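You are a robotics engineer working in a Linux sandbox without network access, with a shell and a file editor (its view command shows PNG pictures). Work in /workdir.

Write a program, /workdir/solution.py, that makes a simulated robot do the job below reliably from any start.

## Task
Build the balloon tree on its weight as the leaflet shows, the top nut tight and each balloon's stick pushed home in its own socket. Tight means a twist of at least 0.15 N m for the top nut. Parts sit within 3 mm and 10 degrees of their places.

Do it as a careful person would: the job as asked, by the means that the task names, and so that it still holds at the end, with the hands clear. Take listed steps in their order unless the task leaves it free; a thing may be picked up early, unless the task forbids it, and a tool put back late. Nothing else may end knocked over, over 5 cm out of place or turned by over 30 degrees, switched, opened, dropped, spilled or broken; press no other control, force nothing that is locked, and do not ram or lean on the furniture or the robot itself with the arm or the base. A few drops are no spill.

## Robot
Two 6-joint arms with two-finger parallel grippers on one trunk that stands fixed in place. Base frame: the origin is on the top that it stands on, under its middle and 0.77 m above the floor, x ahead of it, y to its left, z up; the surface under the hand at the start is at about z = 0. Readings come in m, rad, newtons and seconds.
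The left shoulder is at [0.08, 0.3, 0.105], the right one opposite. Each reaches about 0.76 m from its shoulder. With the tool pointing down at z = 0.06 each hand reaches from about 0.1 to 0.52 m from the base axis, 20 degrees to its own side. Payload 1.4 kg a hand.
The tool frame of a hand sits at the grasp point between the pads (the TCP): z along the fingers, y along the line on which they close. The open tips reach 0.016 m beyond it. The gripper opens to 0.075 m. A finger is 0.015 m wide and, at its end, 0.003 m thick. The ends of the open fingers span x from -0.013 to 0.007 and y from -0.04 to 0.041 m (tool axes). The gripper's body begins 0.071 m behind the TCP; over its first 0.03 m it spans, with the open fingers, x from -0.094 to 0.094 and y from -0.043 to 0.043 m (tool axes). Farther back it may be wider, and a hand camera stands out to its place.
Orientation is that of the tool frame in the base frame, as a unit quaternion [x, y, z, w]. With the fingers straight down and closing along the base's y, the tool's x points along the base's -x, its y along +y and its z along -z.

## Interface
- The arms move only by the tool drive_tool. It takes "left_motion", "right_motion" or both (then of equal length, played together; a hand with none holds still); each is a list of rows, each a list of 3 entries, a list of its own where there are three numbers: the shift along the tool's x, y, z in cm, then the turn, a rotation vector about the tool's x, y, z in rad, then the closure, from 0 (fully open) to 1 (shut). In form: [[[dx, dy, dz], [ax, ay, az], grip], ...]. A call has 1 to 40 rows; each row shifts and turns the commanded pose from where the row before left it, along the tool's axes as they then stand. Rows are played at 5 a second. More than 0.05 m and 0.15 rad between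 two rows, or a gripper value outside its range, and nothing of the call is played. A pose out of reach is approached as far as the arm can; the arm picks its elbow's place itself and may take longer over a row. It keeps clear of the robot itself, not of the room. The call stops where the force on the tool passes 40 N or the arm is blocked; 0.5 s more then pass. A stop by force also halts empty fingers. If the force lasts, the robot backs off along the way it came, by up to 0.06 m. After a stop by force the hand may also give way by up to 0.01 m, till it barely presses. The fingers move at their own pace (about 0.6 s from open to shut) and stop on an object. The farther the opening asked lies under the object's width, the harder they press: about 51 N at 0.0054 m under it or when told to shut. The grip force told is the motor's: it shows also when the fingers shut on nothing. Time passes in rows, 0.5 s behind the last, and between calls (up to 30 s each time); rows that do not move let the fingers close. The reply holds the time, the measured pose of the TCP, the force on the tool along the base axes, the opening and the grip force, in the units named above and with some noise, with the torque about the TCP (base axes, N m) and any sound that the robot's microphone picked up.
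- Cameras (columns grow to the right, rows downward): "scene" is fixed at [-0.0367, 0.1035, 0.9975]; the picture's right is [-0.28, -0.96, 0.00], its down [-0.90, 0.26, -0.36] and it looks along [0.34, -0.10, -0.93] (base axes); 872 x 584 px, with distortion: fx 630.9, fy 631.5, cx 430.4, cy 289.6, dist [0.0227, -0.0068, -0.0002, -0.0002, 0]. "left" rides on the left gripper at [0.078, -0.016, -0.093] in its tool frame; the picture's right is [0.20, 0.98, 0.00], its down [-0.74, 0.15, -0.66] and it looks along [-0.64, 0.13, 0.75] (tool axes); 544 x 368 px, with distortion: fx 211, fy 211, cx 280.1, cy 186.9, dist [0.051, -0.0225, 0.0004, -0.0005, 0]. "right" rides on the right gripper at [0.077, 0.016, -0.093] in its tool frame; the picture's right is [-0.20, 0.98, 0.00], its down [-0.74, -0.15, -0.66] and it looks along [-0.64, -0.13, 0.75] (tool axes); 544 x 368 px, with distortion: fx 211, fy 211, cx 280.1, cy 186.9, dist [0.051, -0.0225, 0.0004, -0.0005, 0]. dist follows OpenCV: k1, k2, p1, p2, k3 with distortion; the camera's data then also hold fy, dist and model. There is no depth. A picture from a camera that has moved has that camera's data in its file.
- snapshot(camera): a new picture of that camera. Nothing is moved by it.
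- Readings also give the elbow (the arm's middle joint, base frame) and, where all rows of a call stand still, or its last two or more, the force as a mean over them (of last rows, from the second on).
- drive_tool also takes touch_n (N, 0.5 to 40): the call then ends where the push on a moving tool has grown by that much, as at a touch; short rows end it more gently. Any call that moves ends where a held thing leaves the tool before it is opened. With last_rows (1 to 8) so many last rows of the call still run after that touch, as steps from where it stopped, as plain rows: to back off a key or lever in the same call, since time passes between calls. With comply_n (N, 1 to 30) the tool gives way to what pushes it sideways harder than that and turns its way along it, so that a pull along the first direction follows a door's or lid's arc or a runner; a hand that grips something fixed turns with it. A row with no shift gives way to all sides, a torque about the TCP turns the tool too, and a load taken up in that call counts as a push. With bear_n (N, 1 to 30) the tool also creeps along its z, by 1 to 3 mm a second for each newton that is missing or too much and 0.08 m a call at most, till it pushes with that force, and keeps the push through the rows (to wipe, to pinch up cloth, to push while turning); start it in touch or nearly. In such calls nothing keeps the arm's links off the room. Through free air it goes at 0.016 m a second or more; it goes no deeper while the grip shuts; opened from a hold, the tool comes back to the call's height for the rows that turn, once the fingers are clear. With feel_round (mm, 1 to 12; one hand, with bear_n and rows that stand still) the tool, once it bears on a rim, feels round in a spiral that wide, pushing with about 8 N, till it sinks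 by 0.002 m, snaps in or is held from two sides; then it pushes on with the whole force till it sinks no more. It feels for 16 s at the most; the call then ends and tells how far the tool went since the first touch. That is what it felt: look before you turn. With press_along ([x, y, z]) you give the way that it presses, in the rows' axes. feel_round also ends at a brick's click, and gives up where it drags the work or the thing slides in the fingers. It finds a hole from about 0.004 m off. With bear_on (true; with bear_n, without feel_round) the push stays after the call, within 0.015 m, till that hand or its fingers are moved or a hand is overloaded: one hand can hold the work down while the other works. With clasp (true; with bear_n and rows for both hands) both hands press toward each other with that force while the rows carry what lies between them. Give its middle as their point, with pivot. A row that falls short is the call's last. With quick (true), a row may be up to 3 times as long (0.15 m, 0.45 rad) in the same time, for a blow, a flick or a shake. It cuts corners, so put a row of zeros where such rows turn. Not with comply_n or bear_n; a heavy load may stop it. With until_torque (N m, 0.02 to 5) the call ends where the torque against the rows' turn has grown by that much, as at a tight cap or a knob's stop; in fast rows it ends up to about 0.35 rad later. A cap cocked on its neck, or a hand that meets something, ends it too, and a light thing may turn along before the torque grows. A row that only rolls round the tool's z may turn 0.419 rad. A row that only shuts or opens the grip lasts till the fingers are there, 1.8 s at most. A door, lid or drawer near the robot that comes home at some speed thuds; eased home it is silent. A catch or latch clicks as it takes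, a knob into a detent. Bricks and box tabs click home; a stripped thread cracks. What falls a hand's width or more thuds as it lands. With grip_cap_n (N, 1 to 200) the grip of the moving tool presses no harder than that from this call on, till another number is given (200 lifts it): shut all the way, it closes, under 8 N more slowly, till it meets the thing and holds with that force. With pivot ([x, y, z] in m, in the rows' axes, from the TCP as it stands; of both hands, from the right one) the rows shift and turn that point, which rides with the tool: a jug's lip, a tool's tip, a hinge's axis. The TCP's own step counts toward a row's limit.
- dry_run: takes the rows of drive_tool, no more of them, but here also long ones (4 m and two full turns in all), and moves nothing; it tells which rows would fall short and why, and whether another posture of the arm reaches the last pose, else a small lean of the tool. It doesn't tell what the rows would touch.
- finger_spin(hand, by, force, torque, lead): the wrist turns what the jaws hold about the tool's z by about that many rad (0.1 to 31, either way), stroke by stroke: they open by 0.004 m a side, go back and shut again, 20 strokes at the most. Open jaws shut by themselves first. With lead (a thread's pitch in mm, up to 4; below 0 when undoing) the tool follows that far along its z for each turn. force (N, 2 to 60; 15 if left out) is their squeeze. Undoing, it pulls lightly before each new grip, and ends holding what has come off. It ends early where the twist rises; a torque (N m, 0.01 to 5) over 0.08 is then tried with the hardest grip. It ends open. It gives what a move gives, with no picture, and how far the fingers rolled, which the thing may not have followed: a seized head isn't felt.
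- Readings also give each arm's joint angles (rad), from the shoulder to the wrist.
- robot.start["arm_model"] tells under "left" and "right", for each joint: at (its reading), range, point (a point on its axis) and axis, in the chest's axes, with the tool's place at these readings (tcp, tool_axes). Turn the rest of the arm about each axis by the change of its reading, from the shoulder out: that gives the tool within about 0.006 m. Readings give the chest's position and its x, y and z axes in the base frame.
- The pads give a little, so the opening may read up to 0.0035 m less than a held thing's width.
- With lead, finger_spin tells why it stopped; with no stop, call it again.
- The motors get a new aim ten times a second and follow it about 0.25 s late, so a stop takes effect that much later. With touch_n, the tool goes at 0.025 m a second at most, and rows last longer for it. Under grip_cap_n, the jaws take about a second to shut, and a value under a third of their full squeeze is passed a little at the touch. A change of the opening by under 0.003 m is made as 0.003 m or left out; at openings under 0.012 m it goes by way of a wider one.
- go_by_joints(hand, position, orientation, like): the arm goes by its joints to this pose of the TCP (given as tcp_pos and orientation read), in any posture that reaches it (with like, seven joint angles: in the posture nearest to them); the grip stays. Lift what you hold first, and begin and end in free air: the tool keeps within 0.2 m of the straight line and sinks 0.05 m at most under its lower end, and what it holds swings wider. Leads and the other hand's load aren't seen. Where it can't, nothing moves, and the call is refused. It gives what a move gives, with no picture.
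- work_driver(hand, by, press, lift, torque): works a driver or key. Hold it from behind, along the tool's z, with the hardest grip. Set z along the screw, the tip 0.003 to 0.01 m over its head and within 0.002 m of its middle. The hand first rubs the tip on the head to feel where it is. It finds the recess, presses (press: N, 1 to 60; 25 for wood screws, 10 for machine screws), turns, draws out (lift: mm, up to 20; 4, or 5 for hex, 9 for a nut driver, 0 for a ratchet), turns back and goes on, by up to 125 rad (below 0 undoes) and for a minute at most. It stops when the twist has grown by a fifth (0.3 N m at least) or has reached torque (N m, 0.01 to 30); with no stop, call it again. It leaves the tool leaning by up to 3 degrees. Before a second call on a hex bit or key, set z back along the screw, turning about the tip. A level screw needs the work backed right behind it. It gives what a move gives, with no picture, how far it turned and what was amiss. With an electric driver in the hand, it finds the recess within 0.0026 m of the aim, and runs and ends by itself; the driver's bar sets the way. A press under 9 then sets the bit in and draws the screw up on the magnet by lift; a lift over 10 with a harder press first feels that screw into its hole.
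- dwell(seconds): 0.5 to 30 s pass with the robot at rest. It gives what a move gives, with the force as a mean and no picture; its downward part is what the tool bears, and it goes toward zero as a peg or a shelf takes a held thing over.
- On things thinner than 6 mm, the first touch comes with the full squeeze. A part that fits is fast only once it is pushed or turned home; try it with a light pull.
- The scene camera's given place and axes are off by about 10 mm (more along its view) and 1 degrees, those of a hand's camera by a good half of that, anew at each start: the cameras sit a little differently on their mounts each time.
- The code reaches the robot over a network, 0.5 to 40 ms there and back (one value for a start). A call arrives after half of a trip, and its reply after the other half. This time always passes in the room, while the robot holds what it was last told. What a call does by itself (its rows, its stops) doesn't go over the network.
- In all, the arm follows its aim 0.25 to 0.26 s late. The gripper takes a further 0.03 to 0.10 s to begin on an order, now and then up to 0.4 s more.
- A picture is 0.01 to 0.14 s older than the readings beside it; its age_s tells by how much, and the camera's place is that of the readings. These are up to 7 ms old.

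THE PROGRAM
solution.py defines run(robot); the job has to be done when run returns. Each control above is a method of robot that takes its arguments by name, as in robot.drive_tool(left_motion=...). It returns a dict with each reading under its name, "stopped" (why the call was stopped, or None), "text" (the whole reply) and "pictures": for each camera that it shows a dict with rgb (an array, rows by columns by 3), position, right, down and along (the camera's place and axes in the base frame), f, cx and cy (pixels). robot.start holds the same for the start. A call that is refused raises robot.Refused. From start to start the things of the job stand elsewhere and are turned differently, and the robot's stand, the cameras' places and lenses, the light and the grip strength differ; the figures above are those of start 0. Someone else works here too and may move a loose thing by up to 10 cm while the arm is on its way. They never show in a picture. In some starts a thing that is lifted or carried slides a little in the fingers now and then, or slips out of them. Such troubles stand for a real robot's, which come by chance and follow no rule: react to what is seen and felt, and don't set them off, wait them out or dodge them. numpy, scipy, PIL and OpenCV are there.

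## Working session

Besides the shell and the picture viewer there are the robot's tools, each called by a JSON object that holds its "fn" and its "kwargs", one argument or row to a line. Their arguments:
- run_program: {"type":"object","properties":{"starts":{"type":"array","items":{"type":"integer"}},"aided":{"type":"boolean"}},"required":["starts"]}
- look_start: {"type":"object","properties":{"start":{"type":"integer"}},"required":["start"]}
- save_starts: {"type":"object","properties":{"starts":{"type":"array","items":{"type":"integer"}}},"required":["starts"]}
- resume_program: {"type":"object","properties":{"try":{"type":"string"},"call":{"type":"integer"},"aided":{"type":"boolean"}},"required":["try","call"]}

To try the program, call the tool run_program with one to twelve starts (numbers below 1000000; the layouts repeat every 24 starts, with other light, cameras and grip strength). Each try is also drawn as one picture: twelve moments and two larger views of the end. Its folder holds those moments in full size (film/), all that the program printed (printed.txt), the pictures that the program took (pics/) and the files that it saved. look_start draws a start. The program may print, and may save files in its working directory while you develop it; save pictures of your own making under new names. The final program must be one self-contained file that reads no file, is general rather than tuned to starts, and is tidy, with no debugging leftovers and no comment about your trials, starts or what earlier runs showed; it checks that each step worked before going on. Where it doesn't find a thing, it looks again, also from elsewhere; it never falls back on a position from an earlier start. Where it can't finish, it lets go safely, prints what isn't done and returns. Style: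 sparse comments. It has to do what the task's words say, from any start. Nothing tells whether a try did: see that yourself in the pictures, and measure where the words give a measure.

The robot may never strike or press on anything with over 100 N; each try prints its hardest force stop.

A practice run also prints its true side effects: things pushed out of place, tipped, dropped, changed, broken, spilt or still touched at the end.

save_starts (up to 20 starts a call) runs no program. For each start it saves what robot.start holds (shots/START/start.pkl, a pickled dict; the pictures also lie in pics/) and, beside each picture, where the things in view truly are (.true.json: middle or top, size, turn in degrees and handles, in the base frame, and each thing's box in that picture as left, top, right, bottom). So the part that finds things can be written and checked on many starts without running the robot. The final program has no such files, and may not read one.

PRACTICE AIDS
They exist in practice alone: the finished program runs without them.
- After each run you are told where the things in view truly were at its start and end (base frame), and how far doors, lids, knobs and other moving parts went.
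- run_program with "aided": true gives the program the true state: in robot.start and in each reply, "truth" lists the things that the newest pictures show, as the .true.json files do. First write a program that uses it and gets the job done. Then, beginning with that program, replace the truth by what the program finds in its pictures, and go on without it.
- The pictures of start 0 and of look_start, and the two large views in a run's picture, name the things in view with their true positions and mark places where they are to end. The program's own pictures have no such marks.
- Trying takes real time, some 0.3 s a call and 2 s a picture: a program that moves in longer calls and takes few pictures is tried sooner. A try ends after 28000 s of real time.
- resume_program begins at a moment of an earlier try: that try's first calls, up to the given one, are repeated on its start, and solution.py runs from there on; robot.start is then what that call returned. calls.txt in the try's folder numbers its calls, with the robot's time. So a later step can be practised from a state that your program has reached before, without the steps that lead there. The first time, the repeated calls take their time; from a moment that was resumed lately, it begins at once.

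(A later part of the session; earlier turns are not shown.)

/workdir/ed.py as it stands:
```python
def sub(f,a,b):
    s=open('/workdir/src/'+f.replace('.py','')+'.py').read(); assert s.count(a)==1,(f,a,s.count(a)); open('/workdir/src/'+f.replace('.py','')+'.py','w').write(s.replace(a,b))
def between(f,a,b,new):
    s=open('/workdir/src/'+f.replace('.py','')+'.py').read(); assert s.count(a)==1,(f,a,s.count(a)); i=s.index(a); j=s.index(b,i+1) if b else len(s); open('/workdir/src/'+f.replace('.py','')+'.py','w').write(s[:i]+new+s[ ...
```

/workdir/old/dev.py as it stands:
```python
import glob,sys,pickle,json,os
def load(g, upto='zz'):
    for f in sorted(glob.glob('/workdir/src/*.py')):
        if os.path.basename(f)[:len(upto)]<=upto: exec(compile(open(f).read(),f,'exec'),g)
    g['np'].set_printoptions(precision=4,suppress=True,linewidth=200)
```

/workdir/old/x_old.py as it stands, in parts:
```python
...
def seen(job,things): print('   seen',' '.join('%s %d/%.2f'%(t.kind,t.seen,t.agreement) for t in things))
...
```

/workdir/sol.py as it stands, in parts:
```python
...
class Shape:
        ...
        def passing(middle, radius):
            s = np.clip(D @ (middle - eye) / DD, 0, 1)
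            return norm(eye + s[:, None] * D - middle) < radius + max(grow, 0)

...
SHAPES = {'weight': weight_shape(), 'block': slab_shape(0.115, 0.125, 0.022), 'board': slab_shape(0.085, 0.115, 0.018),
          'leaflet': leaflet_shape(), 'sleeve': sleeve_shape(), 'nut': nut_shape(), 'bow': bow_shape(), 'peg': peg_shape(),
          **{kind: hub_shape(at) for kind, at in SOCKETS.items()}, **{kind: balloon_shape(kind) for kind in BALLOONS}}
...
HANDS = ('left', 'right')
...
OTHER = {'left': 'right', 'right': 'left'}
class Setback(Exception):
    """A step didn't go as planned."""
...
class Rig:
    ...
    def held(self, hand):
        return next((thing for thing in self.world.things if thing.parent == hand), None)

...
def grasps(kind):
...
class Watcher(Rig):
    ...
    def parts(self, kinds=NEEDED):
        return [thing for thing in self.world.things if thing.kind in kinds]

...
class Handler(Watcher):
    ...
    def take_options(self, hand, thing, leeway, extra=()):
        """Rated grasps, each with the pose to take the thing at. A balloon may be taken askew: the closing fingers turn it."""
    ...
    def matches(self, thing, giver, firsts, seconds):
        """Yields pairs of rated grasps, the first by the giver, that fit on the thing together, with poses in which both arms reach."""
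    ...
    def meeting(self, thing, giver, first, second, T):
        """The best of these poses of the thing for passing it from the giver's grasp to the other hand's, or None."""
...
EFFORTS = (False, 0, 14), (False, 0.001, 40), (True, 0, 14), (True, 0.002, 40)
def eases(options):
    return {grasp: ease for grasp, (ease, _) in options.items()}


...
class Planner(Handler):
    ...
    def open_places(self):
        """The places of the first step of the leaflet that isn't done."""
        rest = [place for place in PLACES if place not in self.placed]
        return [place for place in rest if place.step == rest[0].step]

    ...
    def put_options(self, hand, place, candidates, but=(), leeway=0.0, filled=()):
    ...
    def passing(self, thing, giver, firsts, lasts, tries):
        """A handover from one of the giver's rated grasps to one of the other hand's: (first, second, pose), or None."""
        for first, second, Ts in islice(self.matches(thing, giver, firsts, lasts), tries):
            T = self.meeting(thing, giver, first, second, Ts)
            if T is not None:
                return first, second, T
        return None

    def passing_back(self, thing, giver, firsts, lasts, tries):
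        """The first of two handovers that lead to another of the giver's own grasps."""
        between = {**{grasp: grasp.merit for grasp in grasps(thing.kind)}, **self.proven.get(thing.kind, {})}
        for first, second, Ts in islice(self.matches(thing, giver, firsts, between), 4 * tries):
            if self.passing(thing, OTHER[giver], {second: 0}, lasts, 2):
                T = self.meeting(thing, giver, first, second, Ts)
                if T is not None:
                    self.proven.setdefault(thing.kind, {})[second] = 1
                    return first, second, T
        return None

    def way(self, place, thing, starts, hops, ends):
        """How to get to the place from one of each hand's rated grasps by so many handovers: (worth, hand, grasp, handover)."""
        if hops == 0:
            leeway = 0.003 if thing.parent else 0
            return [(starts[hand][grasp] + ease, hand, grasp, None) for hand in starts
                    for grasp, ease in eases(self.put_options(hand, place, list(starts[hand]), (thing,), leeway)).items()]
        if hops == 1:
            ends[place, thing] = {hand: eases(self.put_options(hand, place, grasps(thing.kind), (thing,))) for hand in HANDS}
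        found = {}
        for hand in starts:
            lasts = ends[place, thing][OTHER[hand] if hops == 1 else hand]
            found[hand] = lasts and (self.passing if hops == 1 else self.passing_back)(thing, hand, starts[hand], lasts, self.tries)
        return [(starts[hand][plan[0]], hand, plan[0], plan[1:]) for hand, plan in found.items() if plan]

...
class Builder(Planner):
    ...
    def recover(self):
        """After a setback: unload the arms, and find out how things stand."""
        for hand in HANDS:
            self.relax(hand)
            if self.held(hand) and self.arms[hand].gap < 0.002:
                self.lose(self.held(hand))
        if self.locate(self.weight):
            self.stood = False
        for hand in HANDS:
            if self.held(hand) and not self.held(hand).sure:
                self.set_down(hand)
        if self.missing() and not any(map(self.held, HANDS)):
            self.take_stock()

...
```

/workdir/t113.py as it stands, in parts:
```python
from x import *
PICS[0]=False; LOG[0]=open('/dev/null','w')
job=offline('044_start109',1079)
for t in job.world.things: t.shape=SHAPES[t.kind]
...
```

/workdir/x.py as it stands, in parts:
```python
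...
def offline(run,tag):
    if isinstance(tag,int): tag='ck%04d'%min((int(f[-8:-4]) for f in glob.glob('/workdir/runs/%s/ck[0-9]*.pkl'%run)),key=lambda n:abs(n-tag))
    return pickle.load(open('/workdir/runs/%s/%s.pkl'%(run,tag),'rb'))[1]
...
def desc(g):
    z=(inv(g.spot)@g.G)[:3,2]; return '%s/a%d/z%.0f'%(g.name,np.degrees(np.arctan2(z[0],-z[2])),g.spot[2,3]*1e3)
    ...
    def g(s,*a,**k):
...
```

```bash
cd /workdir && cat src/h_arms.py src/j_watch.py
```

```text
# ---------------------------------------------------------------- moving the arms

HOME = np.array([0, -0.12, 1.42, 1.26, PI / 2, 0])
PARK = np.array([-0.8, -0.37, 1.62, 1.26, PI / 2, 0])
FRICTION = np.array([0.48, 0.54, 0.67, 0.1, 0.112, 0.14])
LOAD_FRICTION = np.array([0.12, 0.133, 0.123, 0.07, 0.2, 0.12])
JERK = np.array([0.004, 0.0025, 0.003, 0.0035, 0.0025, 0.003])
STIFFNESS = np.array([80, 80, 80, 10, 10, 10])
WIDE, NARROW = 0.075, 0.014
OTHER = {'left': 'right', 'right': 'left'}


class Setback(Exception):
    """A step didn't go as planned."""


def lag_of(hand, q, effort=0):
    """How far an aim has to be ahead of each joint to move it."""
    return (FRICTION + LOAD_FRICTION * np.abs(effort - gravity_torque(hand, q))) / STIFFNESS


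class Arm:
    """One arm's readings, and what it was last told."""

    def __init__(self, hand, reading):
        self.hand, self.grip, self.way, self.adrift = hand, 0.0, np.zeros(6), False
        self.q = read_joints(hand, reading)
        self.note(reading)
        self.aim = self.q

    def note(self, reading):
        q = read_joints(self.hand, reading)
        self.way = np.clip(self.way + (q - self.q) / np.maximum(BACKLASH, 0.002), -1, 1)
        self.q, self.gap = q, reading[self.hand + '_finger_gap']
        self.force = np.array(reading.get(self.hand + '_mean force', reading[self.hand + '_ft_force']))

    def stance(self):
        return Stance(self.hand, self.q, self.way, self.gap)


def rows_between(hand, aims, grip):
    T = fk(hand, np.array(aims))
    return [[(100 * d[:3]).tolist(), d[3:].tolist(), float(grip)] for d in map(untwist, inv(T[:-1]) @ T[1:])]


def in_rows(hand, start, aims):
    """The aims, with more put between those that are too far apart for a row."""
    out = [start]
    for aim in aims:
        step = untwist(inv(fk(hand, out[-1])) @ fk(hand, aim))
        n = 1.2 * max(norm(step[:3]) / 0.049, norm(step[3:]) / 0.148)
        out += list(np.linspace(out[-1], aim, int(n) + 2)[1:]) if n > 1.2 else [aim]
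    return out[1:]


def eased(hand, a, b):
    """Joint aims from a to b, one a row, that start and end slowly."""
    T = fk(hand, np.linspace(a, b, 13))
    D = np.array([untwist(step) for step in inv(T[:-1]) @ T[1:]])
    rows = 12 * max(norm(D[:, :3]).max() / 0.046, norm(D[:, 3:]).max() / 0.14, np.abs(b - a).max() / 12 / 0.16)
    n = int(np.ceil(rows)) + 2
    speed = np.minimum(np.minimum(np.arange(n) + 1, n - np.arange(n)), 2.0)
    return list(a + np.cumsum(speed)[:, None] / speed.sum() * (b - a))


class Rig:
    """The robot, with the estimate of where it and the things truly are."""

    def __init__(self, robot):
        self.robot, self.world, self.gains = robot, World(robot.start), {}
        self.arms = {hand: Arm(hand, robot.start) for hand in HANDS}
        self.unknown, self.ignored, self.refuted, self.shunned = [], [], [], {hand: [] for hand in HANDS}

    def call(self, name, **arguments):
        reading = getattr(self.robot, name)(**arguments)
        for arm in self.arms.values():
            before = arm.q
            arm.note(reading)
            self.world.wander(arm.hand, norm(arm.q - before))
        return reading

    def stances(self):
        return {hand: arm.stance() for hand, arm in self.arms.items()}

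    def posture(self, hand):
        return self.world.true_q(hand, self.arms[hand].stance())

    def tool(self, hand):
        return self.world.stand(hand) @ fk(hand, self.posture(hand))

    def where(self, thing):
        if thing.parent is None:
            return thing.T
        return (self.where(thing.parent) if isinstance(thing.parent, Thing) else self.tool(thing.parent)) @ thing.T

    def held(self, hand):
        return next((thing for thing in self.world.things if thing.parent == hand), None)

    def bodies(self, but=()):
        """Shapes and poses of all things and both arms, except the ones named."""
        out = [(thing.shape, self.where(thing)) for thing in self.world.things
               if thing not in (*but, *self.ignored) and thing.parent not in but]
        for hand in HANDS:
            if hand not in but:
                out += arm_bodies(self.world.stand(hand) @ links(hand, self.posture(hand)), self.arms[hand].gap)
        return out + self.unknown

    def room(self, hand, but=(), gap=None, laden=True):
        load = self.held(hand) if laden else None
        return Room(hand, self.world, self.bodies((hand, *but)), self.arms[hand].gap if gap is None else gap,
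                    load and (load.shape, load.T), self.shunned[hand])

    def snap(self, camera):
        shot = Shot(camera, self.robot.snapshot(camera=camera)['pictures'][camera], self.stances())
        shot.gain = self.gains.get(camera, shot.gain)
        self.world.aim(shot)
        shot.blank([], afresh=True)
        return shot

    def play(self, hand, aims, **options):
        """Send the joints these aims, one a row."""
        arm = self.arms[hand]
        aims = in_rows(hand, arm.aim, np.clip(aims, Q_LOW + 0.005, Q_HIGH - 0.005))
        for first in range(0, len(aims), 40):
            part = aims[first:first + 40]
            reading = self.call('drive_tool', **{hand + '_motion': rows_between(hand, [arm.aim] + part, arm.grip)}, **options)
            short = 'out of reach' in reading['text']
            arm.aim = arm.q if reading['stopped'] or short else part[-1]
            if short and not reading['stopped']:
                self.relax(hand)
            if short or reading['stopped']:
                break
        return reading

    def relax(self, hand):
        """Take the commanded pose back to where the arm stands."""
        arm = self.arms[hand]
        q, T = arm.q, fk(hand, arm.q)
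        try:
            self.call('go_by_joints', hand=hand, position=T[:3, 3].tolist(),
                      orientation=Rotation.from_matrix(T[:3, :3]).as_quat().tolist(), like=np.insert(q, 2, 0).tolist())
            arm.aim, arm.adrift = q, False
        except self.robot.Refused:
            arm.adrift = True

    def follow(self, hand, path, force=np.zeros(3), **options):
        """Go through true joint angles, one a row; each aim is ahead by what friction and the tool's force take."""
        arm, path = self.arms[hand], np.array(path)
        way, slack, aims = np.zeros(6), arm.way, []
        for q, step in zip(path, np.diff(path, axis=0, prepend=[self.posture(hand)])):
            way, slack = np.clip(way + step / 0.0015, -1, 1), np.clip(slack + step / 0.001, -1, 1)
            effort = force @ jacobian(hand, q)[:3]
            ahead = lag_of(hand, q, effort) * way + effort * (1 / STIFFNESS + np.r_[0, FLEX])
            aims.append(q - Stance(hand, q, slack, 0).terms @ self.world.error[hand] + ahead)
        reading = self.play(hand, aims, **options)
        if not reading['stopped']:
            arm.way = np.where(np.ptp(path, axis=0) > 0.02, slack, arm.way)
        return reading

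    def make_room(self, hand, tools):
        """Send the other arm away if it is near where this one is going."""
        other, load = OTHER[hand], self.held(hand)
        room = Room(hand, self.world, [], WIDE, load and (load.shape, load.T))
        q = room.solve(np.array(tools))[0]
        alone = room.clearance(q)
        room.bodies += self.bodies((hand, None, *(thing for thing in self.world.things if thing.parent != other)))
        if (room.clearance(q) < np.minimum(alone, 0.045) - 1e-4).any():
            route = self.way_to(other, PARK)
            if not route:
                self.travel(hand, PARK)
            self.travel(other, PARK, route)

    def way_to(self, hand, goal, margins=(0.02, 0.02, 0.012)):
        room, start = self.room(hand), self.posture(hand)
        if room.clearance(goal)[0] < -0.004:
            return None
        return next(filter(None, (room.route(start, goal, margin) for margin in margins)), None)

    def travel(self, hand, goal, route=None):
        """Go to a posture by a free way; the other arm makes room if it has to and is free to."""
        other = OTHER[hand]
        route = route or self.way_to(hand, goal)
        if not route and not self.held(other) and norm(self.arms[other].q - PARK) > 0.2:
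            away = self.way_to(other, PARK)
            if away:
                self.travel(other, PARK, away)
        route = route or self.way_to(hand, goal, (0.02, 0.012, 0.012, 0.008, 0.008, 0.008))
        if not route:
            raise Setback('no free way for the %s arm' % hand)
        if self.arms[hand].adrift:
            self.relax(hand)
        path = [q for a, b in zip(route, route[1:]) for q in eased(hand, a, b) + [b]]
        stopped = self.follow(hand, path)['stopped']
        miss = untwist(inv(fk(hand, goal)) @ fk(hand, self.posture(hand)))
        if stopped or norm(miss[:3]) > 0.015 or norm(miss[3:]) > 0.08:
            path = np.array(route[:1] + path)
            reached = np.argmin(norm(path - self.posture(hand)))
            self.relax(hand)
            self.follow(hand, path[reached::-1][:6])
            raise Setback('the %s arm was held up' % hand)

    def glide(self, hand, goal, step=0.008, about=np.eye(4), **options):
        """Take the tool to a pose; the frame that it turns about, given in its own, goes straight."""
        start = self.tool(hand)
        change = untwist(inv(start) @ goal)
        n = int(max(norm(change[:3]) / step, norm(change[3:]) / (8 * step))) + 1
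        path, margin = self.room(hand).solve(np.array([blend(start @ about, goal @ about, k / n) for k in range(1, n + 1)]) @ inv(about))
        if margin.min() < -0.05:
            raise Setback('the %s arm cannot reach there' % hand)
        return self.follow(hand, path, **options)

    def servo(self, hand, goal, point=np.zeros(3), axis=EZ, within=0.0006, lever=0.02, tries=5, along=0.35, strain=0.007):
        """Bring a point of the tool to where the goal has it. Joints move in jerks, so only those that help are moved."""
        arm = self.arms[hand]
        weigh = np.zeros((6, 6))
        weigh[:3, :3], weigh[3:, 3:] = np.eye(3) - (1 - along) * np.outer(axis, axis), lever * np.eye(3)
        choices = np.array(np.unravel_index(np.arange(1, 64), [2] * 6)).T
        for attempt in range(tries + 1):
            if abs(arm.aim - arm.q)[5] > 0.045:
                self.relax(hand)
            T = self.tool(hand)
            miss = weigh @ np.r_[apply(goal, point) - apply(T, point), rlog(goal[:3, :3] @ T[:3, :3].T)]
            if norm(miss) < within or attempt == tries:
                return norm(miss)
            J = jacobian(hand, self.posture(hand))
            J[:3] += np.cross(J[3:].T, T[:3, :3] @ point).T
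            jerk = JERK * np.hypot(norm(J[:3].T - 0.65 * np.outer(axis @ J[:3], axis)), lever)
            J = weigh @ J
            steps = [np.linalg.solve((J * used).T @ (J * used) + 1e-5 * np.eye(6), (J * used).T @ miss) for used in choices]
            step = min(steps, key=lambda s: norm(miss - J @ s) ** 2 + np.sum(
                (jerk * (s != 0) * np.where(s * arm.way < 0, 1.4, 1)) ** 2))
            way, lag, full = np.sign(step), arm.aim - arm.q, lag_of(hand, arm.q)
            ahead = way * np.where(way * lag > 0.5 * full, np.minimum(way * lag, full + strain), 0.9 * full)
            self.play(hand, [arm.q + np.where(way, step + BACKLASH * (way - arm.way) + ahead, np.clip(lag, -0.6 * full, 0.6 * full))])

    def set_gap(self, hand, gap, **options):
        arm = self.arms[hand]
        letting_go, arm.grip = arm.grip == 1 and gap > 0, float(np.clip(1 - gap / WIDE, 0, 1))
        self.play(hand, [arm.aim], **options)
        if letting_go:
            self.relax(hand)
        return arm.gap

    def set_free_gap(self, hand, gap):
        """Open or narrow the empty fingers, in a posture where they touch nothing by it."""
        before, room, T = self.arms[hand].gap, self.room(hand), self.tool(hand)
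        if abs(before - gap) < 0.002:
            return
        B = np.vstack([tool_beads(hand, between)[:2 * len(FINGER_BEADS)] for between in np.linspace(before, gap, 8)])
        if clearance_of(apply(T, B[:, :3]), B[:, 3], room.bodies) < 0.005:
            tools = np.array([shifted(backed(T, back), up * EZ) for up in (0, 0.02, 0.05) for back in (0.02, 0.04, 0.06, 0)])
            q, margin = room.solve(tools)
            q = q[(margin > 0.05) & (clearance_of(apply(tools, B[:, :3]), B[:, 3], room.bodies) > 0.01) & (room.clearance(q) > 0.01)]
            route = len(q) and self.way_to(hand, q[0])
            self.travel(hand, q[0] if route else PARK, route)
        if self.set_gap(hand, gap) > gap + 0.005:
            self.set_gap(hand, before)
            raise Setback('something is between the %s fingers' % hand)


# ---------------------------------------------------------------- keeping track of things

SURVEY = np.array([[0.32, -0.25, 1.96, 1.33, 0.91, 1.94], [-0.84, -0.1, 1.82, 1.28, 0.76, 1.89], [0.39, -0.32, 1.73, 1.45, 1.61, 0.79],
                   [0.6, -0.02, 1.57, 1.16, 2.18, 1.93], [1.29, -0.39, 1.76, 1.45, 1.79, 0.88], HOME, [0.04, -0.53, 1.87, 1.32, 1.49, -1.4],
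                   [0.65, -0.17, 1.85, 1.37, 2.21, -1.9], [1.26, -0.53, 2.15, 1.32, 2.35, -1.4], [-0.74, -0.21, 1.62, 1.43, 1.5, -1.79]])
WEIGHT_ROOM = limb(drum(0.1, 0, 0.1, 0.13, 8))
ON_ROD = ('sleeve', 'hub4', 'hub2')
STAR = np.vstack([np.zeros(3), np.eye(3), -np.eye(3)])


def attitudes_of_tool(hand, toward, n):
    """Random turns of the tool, of the kind that the arm can take up near a point."""
    q = RNG.uniform([-0.6, 0, 0, 1.1, 0.35, -1.9], [0.6, 0, 0, 3.3, 2.8, 1.9], (n, 6))
    q[:, 0] += heading(apply(mirrored(hand, pose(None, -BASE)), toward) * [1, -1 if hand == 'left' else 1, 1])
    return fk(hand, q)[:, :3, :3]


def sharpness(eye, point, axis):
    """How well a picture from the eye pins the point down in each direction; a stick along the axis shows little along itself."""
    v = unit(point - eye)
    along = axis - (v @ axis)[..., None] * v
    blind = 0.95 * v[..., None] * v[..., None, :] + 0.75 * along[..., None] * along[..., None, :]
    return (np.eye(3) - blind) / np.maximum(norm(point - eye), 0.11)[..., None, None] ** 2


def seen_share(eye, point, bodies, size):
    P = point + 0.4 * size * STAR + size * unit(eye - point)
    hidden = np.zeros(len(P), bool)
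    for shape, T in bodies:
        hidden |= shape.hides((eye - T[:3, 3]) @ T[:3, :3], (P - T[:3, 3]) @ T[:3, :3])
    return 1 - hidden.mean()


class Watcher(Rig):
    """Finds the things, and checks on them."""

    def sweep(self, hand, postures):
        aims = [self.arms[hand].aim]
        for q in postures:
            aims += eased(hand, aims[-1], q)
        if self.play(hand, aims[1:] + aims[-1:])['stopped']:
            raise Setback('the %s arm was held up' % hand)

    def survey(self):
        for hand in HANDS:
            self.sweep(hand, [HOME, PARK])
        scene = self.snap('scene')
        for _ in range(3):
            shots = [scene]
            for hand in HANDS:
                for q in SURVEY:
                    self.sweep(hand, [q])
                    shots.append(self.snap(hand))
                self.sweep(hand, [PARK])
            scene = self.snap('scene')
            if not changed(shots[0], scene):
                break
        self.gains = read_table(self.world, shots)
        self.block, self.board, self.weight, self.leaflet = self.world.things
        for thing in self.world.things:
            thing.sure = True
        self.gather(shots)

    def parts(self, kinds=NEEDED):
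        return [thing for thing in self.world.things if thing.kind in kinds]

    def tree(self):
        return [thing for thing in self.world.things if self.weight in (thing, thing.parent)]

    def missing(self):
        return {kind: n - len(self.parts([kind])) for kind, n in NEEDED.items() if len(self.parts([kind])) < n}

    def gather(self, shots, wanted=None, deck=False, **options):
        """Add those of the missing parts to the world that the shots show, on the boards, the table or also the weight's deck."""
        known, found = self.bodies(HANDS), []
        for kind, worth, T, sigma in find_parts(wanted or self.missing(), shots, known, known[:2 + deck], **options):
            found.append(self.world.add(kind, T, np.zeros(6)))
            self.world.reset(found[-1], None, T, doubt(kind, T, sigma / 2))
            found[-1].worth, found[-1].sure = worth, kind in BALLOONS and T[2, 2] > 0.95 and worth > 1
        return found

    def lose(self, thing):
        self.world.things.remove(thing)

    def look(self, cameras, things=()):
        return self.heed(self.study([self.snap(camera) for camera in cameras], things))

    def heed(self, lost):
        for thing in lost:
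            thing.sure = False
        if self.weight in lost:
            raise Setback('the weight is not where it was')
        return lost

    def study(self, shots, things):
        """Refine the estimate; gives the things that the shots don't show where they should be."""
        things = list(dict.fromkeys([*things, self.block, self.board, *self.tree()]))
        memo, lost = self.world.memo(), []
        while True:
            things = [thing for thing in things if thing not in lost and thing.parent not in lost]
            edges = self.world.absorb(shots, things)
            for thing in things:
                own = [e for (_, key), e in edges.items() if key is thing]
                thing.seen, thing.agreement = sum(e.count for e in own), agreement(own)
            amiss = [t for t in things if t.seen > 25 and t.agreement < 0.2 * t.seen / (t.seen + 20)
                     and not (t.parent is self.weight and t.kind in ON_ROD)]
            if not amiss:
                return lost
            lost += amiss
            self.world.recall(memo)

    def eye(self, hand):
        return (self.tool(hand) @ self.world.mount[hand])[:3, 3]

    def vantage(self, hand, point, eyes=(), keep_off=(), facing=None, axis=np.zeros(3), level=False):
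        """A posture from which the hand's camera adds most to what the eyes see of the point, or None."""
        n, mount, here = 4000, self.world.mount[hand], self.posture(hand)
        room, bodies = self.room(hand, gap=NARROW), self.bodies((hand,))
        room.bodies += keep_off
        known = sum(sharpness(eye, point, axis) for eye in eyes) + np.eye(3)
        size = 0.006 if level else 0.013 if axis.any() else 0.022

        def best(q):
            C = room.tool(q) @ mount
            x, y, z = apply(inv(C), point[None])[:, 0].T
            ok = (np.abs(x) < 0.75 * z) & (-y > 0.1 * z) & (-y < 0.6 * z) & (z > 0.1) & (room.margin(q) > 0.15) & (q[:, 0] < 1.9)
            ok[ok] = room.clearance(q[ok]) > 0.018
            q, places = q[ok], C[ok, :3, 3]
            blur = np.sum(np.linalg.inv(known + sharpness(places, point, axis)) * (np.eye(3) - 0.9 * np.outer(axis, axis)), (1, 2))
            cost = np.log(blur) + np.minimum(norm(q - here), 0.1) + 0.06 * norm(q - here)
            cost += 6 * level * np.maximum(unit(places - point) @ axis - 0.25, 0)
            targets = np.broadcast_to(point, places.shape)
            if facing is not None:
                along = unit(places - point) @ facing
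                cost = cost - 3 * np.log(np.minimum(np.abs(along) / norm(facing), 0.8) + 0.05)
                targets = point + np.sign(along)[:, None] * facing
            return q[sorted(np.argsort(cost)[:50], key=lambda i: cost[i] - 3 * seen_share(places[i], targets[i], bodies, size))[:6]]

        ray = unit(np.c_[RNG.uniform(-0.7, 0.7, n), RNG.uniform(-0.55, -0.15, n), np.ones(n)])
        spot = apply(mount, ray * RNG.uniform(0.13, 0.38, (n, 1)))
        R = attitudes_of_tool(hand, point, n)
        q, margin = room.solve(pose(R, point - (R @ spot[..., None])[..., 0]))
        q = best(np.vstack([here, q[margin > 0.15]]))
        for spread in (0.15, 0.07):
            q = best(np.vstack([q, np.repeat(q, 60, 0) + RNG.normal(size=(60 * len(q), 6)) * spread * [0.5, 1, 1, 1, 1, 2]]))
        return q[0] if len(q) else None

    def observe(self, hand, point, *arguments, **options):
        """Bring the hand's camera to a vantage, if there is one that it can get to."""
        for _ in range(2):
            q = self.vantage(hand, point, *arguments, **options)
            if q is not None:
                if self.arms[hand].gap > NARROW + 0.004:
                    self.set_free_gap(hand, NARROW)
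                route = self.way_to(hand, q, (0.02, 0.014))
                if route:
                    self.travel(hand, q, route)
                    return True
        return False

    def close_up(self, point, shots, facing=None):
        """One more shot of a point, by the nearer hand if it can."""
        for hand in HANDS[::1 if point[1] > 0 else -1]:
            if not self.held(hand) and self.observe(hand, point, [shot.C[:3, 3] for shot in shots], facing=facing):
                return [self.snap(hand)]
        return []

    def examine(self, thing):
        """Look at a loose part from close by, and fit it afresh."""
        shots = []
        for least in (0.7, 0.85):
            point = apply(thing.T, heart_of(thing.kind))
            for _ in range(2):
                shots += self.close_up(point, shots)
            self.study(shots[-2:], [])
            self.lose(thing)
            deck = bool(floor_height(point, [(self.weight.shape, self.weight.T)]))
            found = self.gather(shots + [self.snap('scene')], {thing.kind: 1}, deck, least=least, guesses=[thing.T],
                                low=point[:2] - 0.12, high=point[:2] + 0.12)
            if not found:
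                self.refuted.append((thing.kind, point))
                raise Setback('the %s is not where it was' % thing.kind)
            thing = found[0]
            if thing.worth > 1.1 and norm(apply(thing.T, heart_of(thing.kind)) - point) < 0.03:
                break
        self.study(shots, found)
        for _ in range(4 if thing.kind == 'nut' else 0):
            vote = socket_side(thing.T, shots, self.bodies((*HANDS, thing)))
            if vote < 0:
                self.world.reset(thing, None, thing.T @ pose(rx(PI)), self.world.cov[thing.at, thing.at].diagonal() * np.eye(6))
            if abs(vote) > 0.25:
                break
            shots = self.close_up(thing.T[:3, 3], shots, thing.T[:3, 2] * NUT / 2) + shots
            self.study(shots[:1], found)
        thing.sure = True

    def tour(self):
        """Shots of the whole table, taken with heed to what stands on it."""
        shots = []
        for hand in HANDS:
            self.travel(hand, PARK)
        for hand in HANDS:
            for q in SURVEY:
                if self.room(hand).clearance(q)[0] > 0.03:
                    self.travel(hand, q)
                    shots.append(self.snap(hand))
            self.travel(hand, PARK)
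        return shots + [self.snap('scene')]

    def locate(self, base):
        """Make sure of where the weight or a board stands; tells whether it has moved."""
        before = base.T
        riders = [t for t in self.parts() if t.parent is None and floor_height(apply(t.T, heart_of(t.kind)), [(base.shape, before)]) > 0]
        self.world.loosen(base, 9 * NUDGED)
        for attempt in range(3):
            shots = self.tour() if attempt == 2 else [self.snap(camera) for camera in ('scene', *HANDS)]
            if base in self.study(shots, []) or base.seen < 40:
                near = np.linspace(-0.12, 0.12, 9)
                T = find_standing(base.kind, shots, before[0, 3] + near, before[1, 3] + near, heading(before[:3, 0]) + 5 * near)[0]
                self.world.reset(base, None, T, np.diag(np.square([0.008, 0.008, 0, 0, 0, 0.06])))
                if base in self.study(shots, []) or base.agreement < 0.3:
                    base.T = before
                    self.unknown = [(WEIGHT_ROOM, before)] * (base is self.weight)
                    for hand in HANDS:
                        self.travel(hand, PARK)
                    continue
            self.unknown, base.sure = [], True
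            moved = differ(base.kind, before, base.T, 0.006, 0.05)
            for thing in riders if moved else []:
                T = base.T @ inv(before) @ thing.T
                self.world.reset(thing, None, T, doubt(thing.kind, T, SEATED / 2))
            return moved
        raise Setback('the %s cannot be found' % base.kind)

    def take_stock(self):
        """Check on all loose parts, and look for the missing ones."""
        shots = self.tour()
        for thing in self.study(shots, [thing for thing in self.parts() if thing.parent is None]):
            if thing.kind in NEEDED and thing.parent is None:
                self.lose(thing)
        self.gather(shots, but=self.refuted)
        if self.missing():
            self.gather(shots, deck=True, least=0.95, but=self.refuted, low=self.weight.T[:2, 3] - 0.1, high=self.weight.T[:2, 3] + 0.1)
```

```bash
cd /workdir && cat x.py exp3.py simall.sh && head -30 src/a_geom.py
```

```text
"""Dev harness: logging wrappers, checkpoints, resume."""
import dev,pickle,os,sys,glob,traceback,resource; from sol import *
import sol
from off import KIND,draw
T0=time.time()
U=np.array([1e3,1e3,1e3,57.3,57.3,57.3])
TROUBLE=[0,5]; WALL=[4800]; LOG=[None]; DEPTH=[0]; PICS=[True]
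def say(*a):
    s='  '*DEPTH[0]+' '.join(str(x) for x in a)
    if LOG[0]: LOG[0].write(s+'\n'); LOG[0].flush()
    else: print(s)
dev.print=say
def now(job):
    r=job.robot
    return '#%d t%.0f'%(r.n,next((l[2]['t'] for l in r.log[::-1] if 't' in l[2]),0)) if r is not None and hasattr(r,'log') else ''
def save(job,tag=None):
    r=job.robot
    if r.log and 't' not in r.log[-1][2]: job.call('dwell',seconds=.5)
    job.robot=None; tag=tag or 'ck%04d'%r.n
    job.rng=RNG.bit_generator.state; pickle.dump((r.n,job),open(tag+'.pkl','wb')); job.robot=r
    if r.log: open('ck.txt','a').write('%s %d %.3f %s\n'%(tag,r.n,r.log[-1][2]['t'],key(r.log[-1][2])))
def key(r): return ','.join('%.3f'%x for h in HANDS for x in r[h+'_tcp_pos'])
def offline(run,tag):
    if isinstance(tag,int): tag='ck%04d'%min((int(f[-8:-4]) for f in glob.glob('/workdir/runs/%s/ck[0-9]*.pkl'%run)),key=lambda n:abs(n-tag))
    return pickle.load(open('/workdir/runs/%s/%s.pkl'%(run,tag),'rb'))[1]
def resumed(robot):
    S=os.getcwd().split('_')[-1]; best=None; k=np.array(key(robot.start).split(','),float)
    for f in sorted(glob.glob('/workdir/runs/*_%s/ck.txt'%S)):
        for l in open(f):
            tag,n,t,kk=l.split(); d=abs(float(t)-robot.start['t'])/100+np.abs(np.array(kk.split(','),float)-k).max()
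            if best is None or d<=best[0]: best=d,os.path.dirname(f)+'/'+tag+'.pkl'
    n,job=pickle.load(open(best[1],'rb')); job.robot=dev.Rec(robot,n); RNG.bit_generator.state=job.rng; say('resumed',best); return job
def desc(g):
    z=(inv(g.spot)@g.G)[:3,2]; return '%s/a%d/z%.0f'%(g.name,np.degrees(np.arctan2(z[0],-z[2])),g.spot[2,3]*1e3)
def short(a):
    if isinstance(a,Thing): return a.kind
    if isinstance(a,Place): return '<%s>'%a.name
    if isinstance(a,Grasp): return desc(a)
    if isinstance(a,np.ndarray): return str((a[:3,3]*1e3).round().astype(int)) if a.shape==(4,4) else str(a.round(3)) if a.size<7 else '..'
    if isinstance(a,(list,tuple)): return '('+' '.join(map(short,a[:7]))+')'
    if isinstance(a,float): return '%.4g'%a
    if isinstance(a,(Shape,Shot)): return '.'
    return str(a)
def true(job,*kinds): return ' | '.join('%s %s y%s t%s'%(KIND[t['name']],[round(c*1e3) for c in t['centre']],t.get('yaw'),t.get('tilt')) for t in job.robot.truth or [] if KIND.get(t['name']) in kinds)
def wrap_method(name,enter=True,after=None):
    cls=next(c for c in Builder.__mro__ if name in vars(c)); f=vars(cls)[name]
    def g(s,*a,**k):
        t0=time.process_time(); head='%s %s'%(name,' '.join(map(short,a)))
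        if enter: say(head,now(s))
        DEPTH[0]+=1
        try: r=f(s,*a,**k)
        except Setback as e:
            if not getattr(e,'told',0): e.told=1; say('!! %s (in %s) %s'%(e,name,now(s)))
            raise
        finally: DEPTH[0]-=1
        if after: say(('  -> ' if enter else head+' -> ')+after(s,r,*a),'' if enter else now(s),'cpu%.0f'%(time.process_time()-t0) if time.process_time()-t0>3 else '')
        return r
    setattr(cls,name,g)
def arm(s,h): a=s.arms[h]; return 'gap%.1f F%s'%(a.gap*1e3,a.force.round().astype(int))
def rel(s,h,place,S): return 'rel%s %s'%((untwist(inv(s.site(place)@S)@s.where(s.held(h)))*U).round(1),arm(s,h))
for n in 'survey stand_weight take hand_over set_down screw_nut recover take_stock tour examine inspect look_over stand_down brace'.split(): wrap_method(n)
wrap_method('put',True,lambda s,r,h,p:'off %s TRUE %s'%((untwist(inv(s.site(p))@s.where(s.placed[p]))*U).round(1),true(s,p.kind,'weight')))
wrap_method('best_stand',False,lambda s,r:'%s yaw %d from %s yaw %d, %s'%(short(r),np.degrees(heading(r[:3,0])),short(s.weight.T),np.degrees(heading(s.weight.T[:3,0])),np.round(max(s.debug[0])[2][::-1],2)))
wrap_method('choose',False,lambda s,r,*a:short(r)+' spin'*s.any_spin+' effort'*(s.tries>20))
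wrap_method('locate',False,lambda s,r,b:'%s %s'%(r,short(b.T)))
wrap_method('gather',False,lambda s,r,*a:' '.join('%s%s/t%d/%.2f'%(t.kind,short(t.T),np.degrees(angle(t.T[:3,2],EZ)),t.worth) for t in r)+' missing %s'%s.missing())
wrap_method('line_up',False,lambda s,r,h,p,S,c:rel(s,h,p,S))
wrap_method('sink',False,lambda s,r,h,p,S,up,j:'%s %s'%(r,rel(s,h,p,S)))
_fi=Builder.feel_in
def feel_in(s,h,p,S,mouth):
    tr=[]; _o=s.offset
    def off(t,p,S,*a):
        D=inv(s.site(p)@S)@s.where(t); b=apply(D,[0,0,t.shape.corners[:,2].min()]); tr.append('%.1f,%.1f,%.1f'%(b[0]*1e3,b[1]*1e3,(D[2,3]-mouth)*1e3)); return _o(t,p,S,*a)
    s.offset=off
    try: r=_fi(s,h,p,S,mouth)
    finally: del s.offset
    say('feel_in',r,' '.join(tr),arm(s,h),now(s)); return r
Builder.feel_in=feel_in
wrap_method('slide_home',False,lambda s,r,h,p,S,c:'%s %s'%(r,rel(s,h,p,S)))
_do=Handler.draw_out
def draw_out(s,h,foot,depth):
    n=s.robot.n; T=s.tool(h); r=_do(s,h,foot,depth); say('draw_out',r,'steps',s.robot.n-n,((apply(s.tool(h),foot)-apply(T,foot))*1e3).round(1),arm(s,h),now(s)); return r
Handler.draw_out=draw_out
_sf=Rig.set_free_gap
def set_free_gap(s,h,gap):
    n=s.robot.n; T=s.tool(h)
    try: _sf(s,h,gap)
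    except Setback as e: say('!! %s (in set_free_gap) %s'%(e,now(s))); e.told=1; raise
    if s.robot.n>n+1: say('backed off',h,((s.tool(h)-T)[:3,3]*1e3).round(),now(s))
Rig.set_free_gap=set_free_gap
_rx=Rig.relax
def relax(s,h):
    q={k:a.q for k,a in s.arms.items()}; _rx(s,h); d=[np.abs(a.q-q[k]).max() for k,a in s.arms.items()]
    if max(d)>.012: say('relax moved',h,np.round(d,3),now(s))
Rig.relax=relax
_ft=Handler.fetch
def fetch(s,h,t,g,T):
    _ft(s,h,t,g,T); say('fetched block %d/%.2f board %d/%.2f'%(s.block.seen,s.block.agreement,s.board.seen,s.board.agreement))
Handler.fetch=fetch
wrap_method('grip',False,lambda s,r,h,t,*a:arm(s,h))
wrap_method('tighten',False,lambda s,r,h,idle:'%s Mz %s'%(r,[l[2][h+'_wrist_torque'][2] for l in s.robot.log[-12:]]))
wrap_method('turn_nut',False,lambda s,r,*a:'%.2f'%r)
_cl=Handler.check_load
def check_load(s,h,*a):
    t=s.held(h); T=t.T
    try: _cl(s,h,*a)
    finally: say('load',t.kind,'moved',(untwist(t.T@inv(T))*U).round(1),arm(s,h))
Handler.check_load=check_load
_study=Watcher.study
def study(s,shots,things):
    if s.robot is None: return _study(s,shots,things)
    lost=_study(s,shots,things); shown=list(dict.fromkeys([*things,*s.tree(),*lost]))
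    if shots and shots[0].camera!='scene' or lost:
        say('look #%d %s:'%(s.robot.n,'+'.join(x.camera[0] for x in shots)),' '.join('%s %d/%.2f%s'%(t.kind,t.seen,t.agreement,'!'*(t in lost)) for t in shown if t.seen and (t in things or t in lost or t is s.weight or t.agreement<.15 and t.seen>40)))
    for x in shots if PICS[0] and len(shots)<5 else []:
        if x.camera=='scene' and not lost: continue
        es=[]; B=s.bodies(HANDS)+[(t.shape,s.where(t)) for t in s.world.things if t.parent in HANDS]
        for t in shown:
            T=s.where(t); e=Edges(x,t.shape,T,x.bodies+[b for b in B if norm(b[1]-T).max()>1e-9])
            if e.count>2: e.place(T); e.search(np.full(e.count,1.5)); es.append(e)
        cv2.imwrite('look_%s.jpg'%x.n,draw(x,es,2 if x.camera!='scene' else 1.25))
    return lost
Watcher.study=study
_snap=Rig.snap
def snap(s,c):
    x=_snap(s,c); x.n='%d%s'%(s.robot.n,c[0])
    pickle.dump((x.n,c,x.stance,x.f,x.centre,x.k,x.gain,cv2.imencode('.png',x.rgb,[cv2.IMWRITE_PNG_COMPRESSION,1])[1]),open('raw_%s.pkl'%x.n,'wb')); return x
def raw(run,n):
    n,c,st,f,ce,k,gain,png=pickle.load(open('/workdir/runs/%s/raw_%s.pkl'%(run,n),'rb'))
    x=Shot(c,dict(rgb=cv2.imdecode(png,1),f=f[0],fy=f[1],cx=ce[0],cy=ce[1],dist=k,along=EZ,right=EX,position=0*EZ),st); x.gain,x.n=gain,n; return x
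_play=Rig.play
def play(s,h,aims,**o):
    a=s.arms[h]; q0,a0,w0,n0=a.q,a.aim,a.way,s.robot.n; r=_play(s,h,aims,**o)
    pickle.dump(dict(n=s.robot.n,n0=n0,h=h,q0=q0,a0=a0,w0=w0,aims=np.array(aims),q=a.q,F=a.force,M=r[h+'_wrist_torque'],gap=a.gap,t=r['t'],by=[f.name for f in traceback.extract_stack(limit=9) if 'sol.py' in f.filename][::-1],truth=r.get('truth') if len(aims)>999 else None),open('moves.pkl','ab')); return r
Rig.play=play
def moves(run):
    f=open('/workdir/runs/%s/moves.pkl'%run,'rb'); out=[]
    while True:
        try: out.append(pickle.load(f))
        except EOFError: return out
Rig.snap=snap
_adv=Builder.advance
def advance(s):
    save(s); say('== ck',now(s),'cpu %.0f wall %.0f'%(time.process_time(),time.time()-T0))
    if time.time()-T0>WALL[0]: raise RuntimeError('out of wall time')
    return _adv(s)
Builder.advance=advance
_rec=Builder.recover
def recover(s):
    TROUBLE[0]+=1
    if TROUBLE[0]>TROUBLE[1]: raise RuntimeError('too many setbacks')
    s.in_trouble=True; save(s); s.in_trouble=False; say('== ck (trouble)',now(s)); return _rec(s)
Builder.recover=recover
def shot_of(run,n,cam):
    import json; f='/workdir/runs/%s/pics/%03d_%s'%(run,n,cam); p=json.load(open(f+'.json')); p['rgb']=cv2.imread(f+'.png')[...,::-1]; return p
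def full(robot,steps=None):
    LOG[0]=open('log.txt','w'); job=None
    try:
        if robot.start['t']>0: job=resumed(robot)
        else: job=Builder(dev.Rec(robot)); job.survey()
        if steps: steps(job)
        else:
            if getattr(job,'in_trouble',False): job.recover()
            job.build(); job.stand_down()
        print('undone',job.undone(),now(job),'cpu %.0f'%time.process_time(),'rss %d'%(resource.getrusage(0).ru_maxrss/1024))
    except Exception:
        print(''.join(traceback.format_exc().splitlines(True)[-3:])); say(traceback.format_exc())
        if job: save(job,'crash')
from x import *
def run(robot):
    TROUBLE[1]=8; WALL[0]=4500; full(robot)
#!/bin/bash
# simall.sh SEED layouts...
export OMP_NUM_THREADS=1 OPENBLAS_NUM_THREADS=1
S=$1; shift; python -c "import dev"
printf "%s\n" "$@" | xargs -P2 -I{} python sim.py $S {} 2>&1 | sed 's/ sl[LR]//g; s/ the / /g' | cut -c1-${W:-210}
import time
from functools import partial
from itertools import islice, product

import cv2
import numpy as np
from scipy import ndimage, optimize
from scipy.spatial import ConvexHull
from scipy.spatial.transform import Rotation

PI = np.pi
EX, EY, EZ = np.eye(3)


# ---------------------------------------------------------------- geometry

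def unit(v):
    v = np.asarray(v, float)
    return v / np.maximum(np.linalg.norm(v, axis=-1, keepdims=True), 1e-12)


def norm(v):
    return np.linalg.norm(v, axis=-1)


def wrap(a, period=2 * PI):
    return (a + period / 2) % period - period / 2


def axis_turn(k, a):
```

```bash
cd /workdir && export OMP_NUM_THREADS=1 OPENBLAS_NUM_THREADS=1 && cat > t114.py <<'E'
from x import *
PICS[0]=False; LOG[0]=open('/dev/null','w')
def pb(self, thing, giver, firsts, lasts, tries, mode):
    G=grasps(thing.kind)
    between = {g:{'merit':g.merit,'flat':0,'anti':-g.merit}[mode] for g in G}
    n=0; seen=[]
    for first, second, Ts in islice(self.matches(thing, giver, firsts, between), 4 * tries):
        n+=1; seen.append(desc(second).split('/')[0])
        if self.passing(thing, OTHER[giver], {second: 0}, lasts, 2):
            T = self.meeting(thing, giver, first, second, Ts)
            if T is not None: return n, desc(first),desc(second)
    from collections import Counter
    return n,None,Counter(seen)
for ck in (1053,1079,1131):
    job=offline('044_start109',ck)
    for t in job.world.things: t.shape=SHAPES[t.kind]
    place=job.open_places()[0]; t=[t for t in job.parts(['teal']) if t.parent is None][0]
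    job.any_spin,job.leeway,job.tries=EFFORTS[1]
    for hand in HANDS:
        firsts=eases(job.take_options(hand,t,job.leeway)); lasts=eases(job.put_options(hand,place,grasps('teal'),(t,)))
        print(ck,hand,len(firsts),len(lasts),len(eases(job.put_options(OTHER[hand],place,grasps('teal'),(t,)))))
        if not firsts or not lasts: continue
        for mode in ('merit','flat','anti'):
            for k in range(2):
                t0=time.time(); r=pb(job,t,hand,firsts,lasts,40,mode); print('  ',mode,r,'%.1f'%(time.time()-t0))
E
python t114.py
```

```text
1053 left 171 4 0
   merit (160, None, Counter({'body': 160})) 1.6
   merit (160, None, Counter({'body': 160})) 1.6
   flat (10, 'stick/a84/z41', 'stick/a-131/z12') 0.7
   flat (15, 'stick/a96/z41', 'stick/a-84/z12') 0.8
   anti (1, 'stick/a84/z41', 'stick/a179/z12') 0.7
   anti (4, 'stick/a84/z41', 'stick/a144/z12') 0.9
1053 right 0 0 4
1079 left 128 4 0
   merit (160, None, Counter({'body': 160})) 1.6
   merit (160, None, Counter({'body': 160})) 1.5
   flat (3, 'stick/a84/z41', 'stick/a131/z12') 0.7
   flat (9, 'stick/a84/z41', 'stick/a-168/z12') 0.7
   anti (2, 'stick/a96/z41', 'stick/a168/z12') 0.7
   anti (1, 'stick/a84/z41', 'stick/a144/z12') 0.7
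1079 right 0 0 4
1131 left 209 4 0
   merit (160, None, Counter({'body': 160})) 1.7
   merit (160, None, Counter({'body': 160})) 1.7
   flat (1, 'stick/a84/z41', 'stick/a-168/z12') 0.7
   flat (7, 'stick/a96/z41', 'stick/a-168/z12') 0.7
   anti (1, 'stick/a84/z41', 'stick/a156/z12') 0.9
   anti (1, 'stick/a96/z41', 'stick/a156/z12') 0.8
1131 right 0 0 4
```

```bash
cd /workdir && export OMP_NUM_THREADS=1 OPENBLAS_NUM_THREADS=1 && cp -r src src_bak_1320 && python - <<'E'
from ed import *
between('l_plan',"        between = {**{grasp: grasp.merit for grasp","    def way(self",'''        for choosy in (1, 0):
            between = {**{grasp: choosy * grasp.merit for grasp in grasps(thing.kind)}, **self.proven.get(thing.kind, {})}
            for first, second, Ts in islice(self.matches(thing, giver, firsts, between), 4 * tries):
                if self.passing(thing, OTHER[giver], {second: 0}, lasts, 2):
                    T = self.meeting(thing, giver, first, second, Ts)
                    if T is not None:
                        self.proven.setdefault(thing.kind, {})[second] = 1
                        return first, second, T
        return None

''')
sub('h_arms',"""            raise Setback('the %s arm was held up' % hand)

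    def glide""","""            if self.held(hand) and self.arms[hand].gap < 0.002:
                raise Setback('the %s has slipped out of the fingers' % self.held(hand).kind)
            raise Setback('the %s arm was held up' % hand)

    def glide""")
sub('a_geom',"import time\n","")
E
grep -n "time\.\|optimize" src/*.py; (time ./simall.sh 3 2 5 9 12 17 20) 2>&1 | tail -20
```

```text
src/a_geom.py:6:from scipy import ndimage, optimize
       ^^^^
NameError: name 'time' is not defined. Did you forget to import 'time'?
Traceback (most recent call last):
  File "/workdir/sim.py", line 2, in <module>
    from x import *
  File "/workdir/x.py", line 5, in <module>
    T0=time.time()
       ^^^^
NameError: name 'time' is not defined. Did you forget to import 'time'?
Traceback (most recent call last):
  File "/workdir/sim.py", line 2, in <module>
    from x import *
  File "/workdir/x.py", line 5, in <module>
    T0=time.time()
       ^^^^
NameError: name 'time' is not defined. Did you forget to import 'time'?

real	0m2.426s
user	0m3.839s
sys	0m0.352s
```

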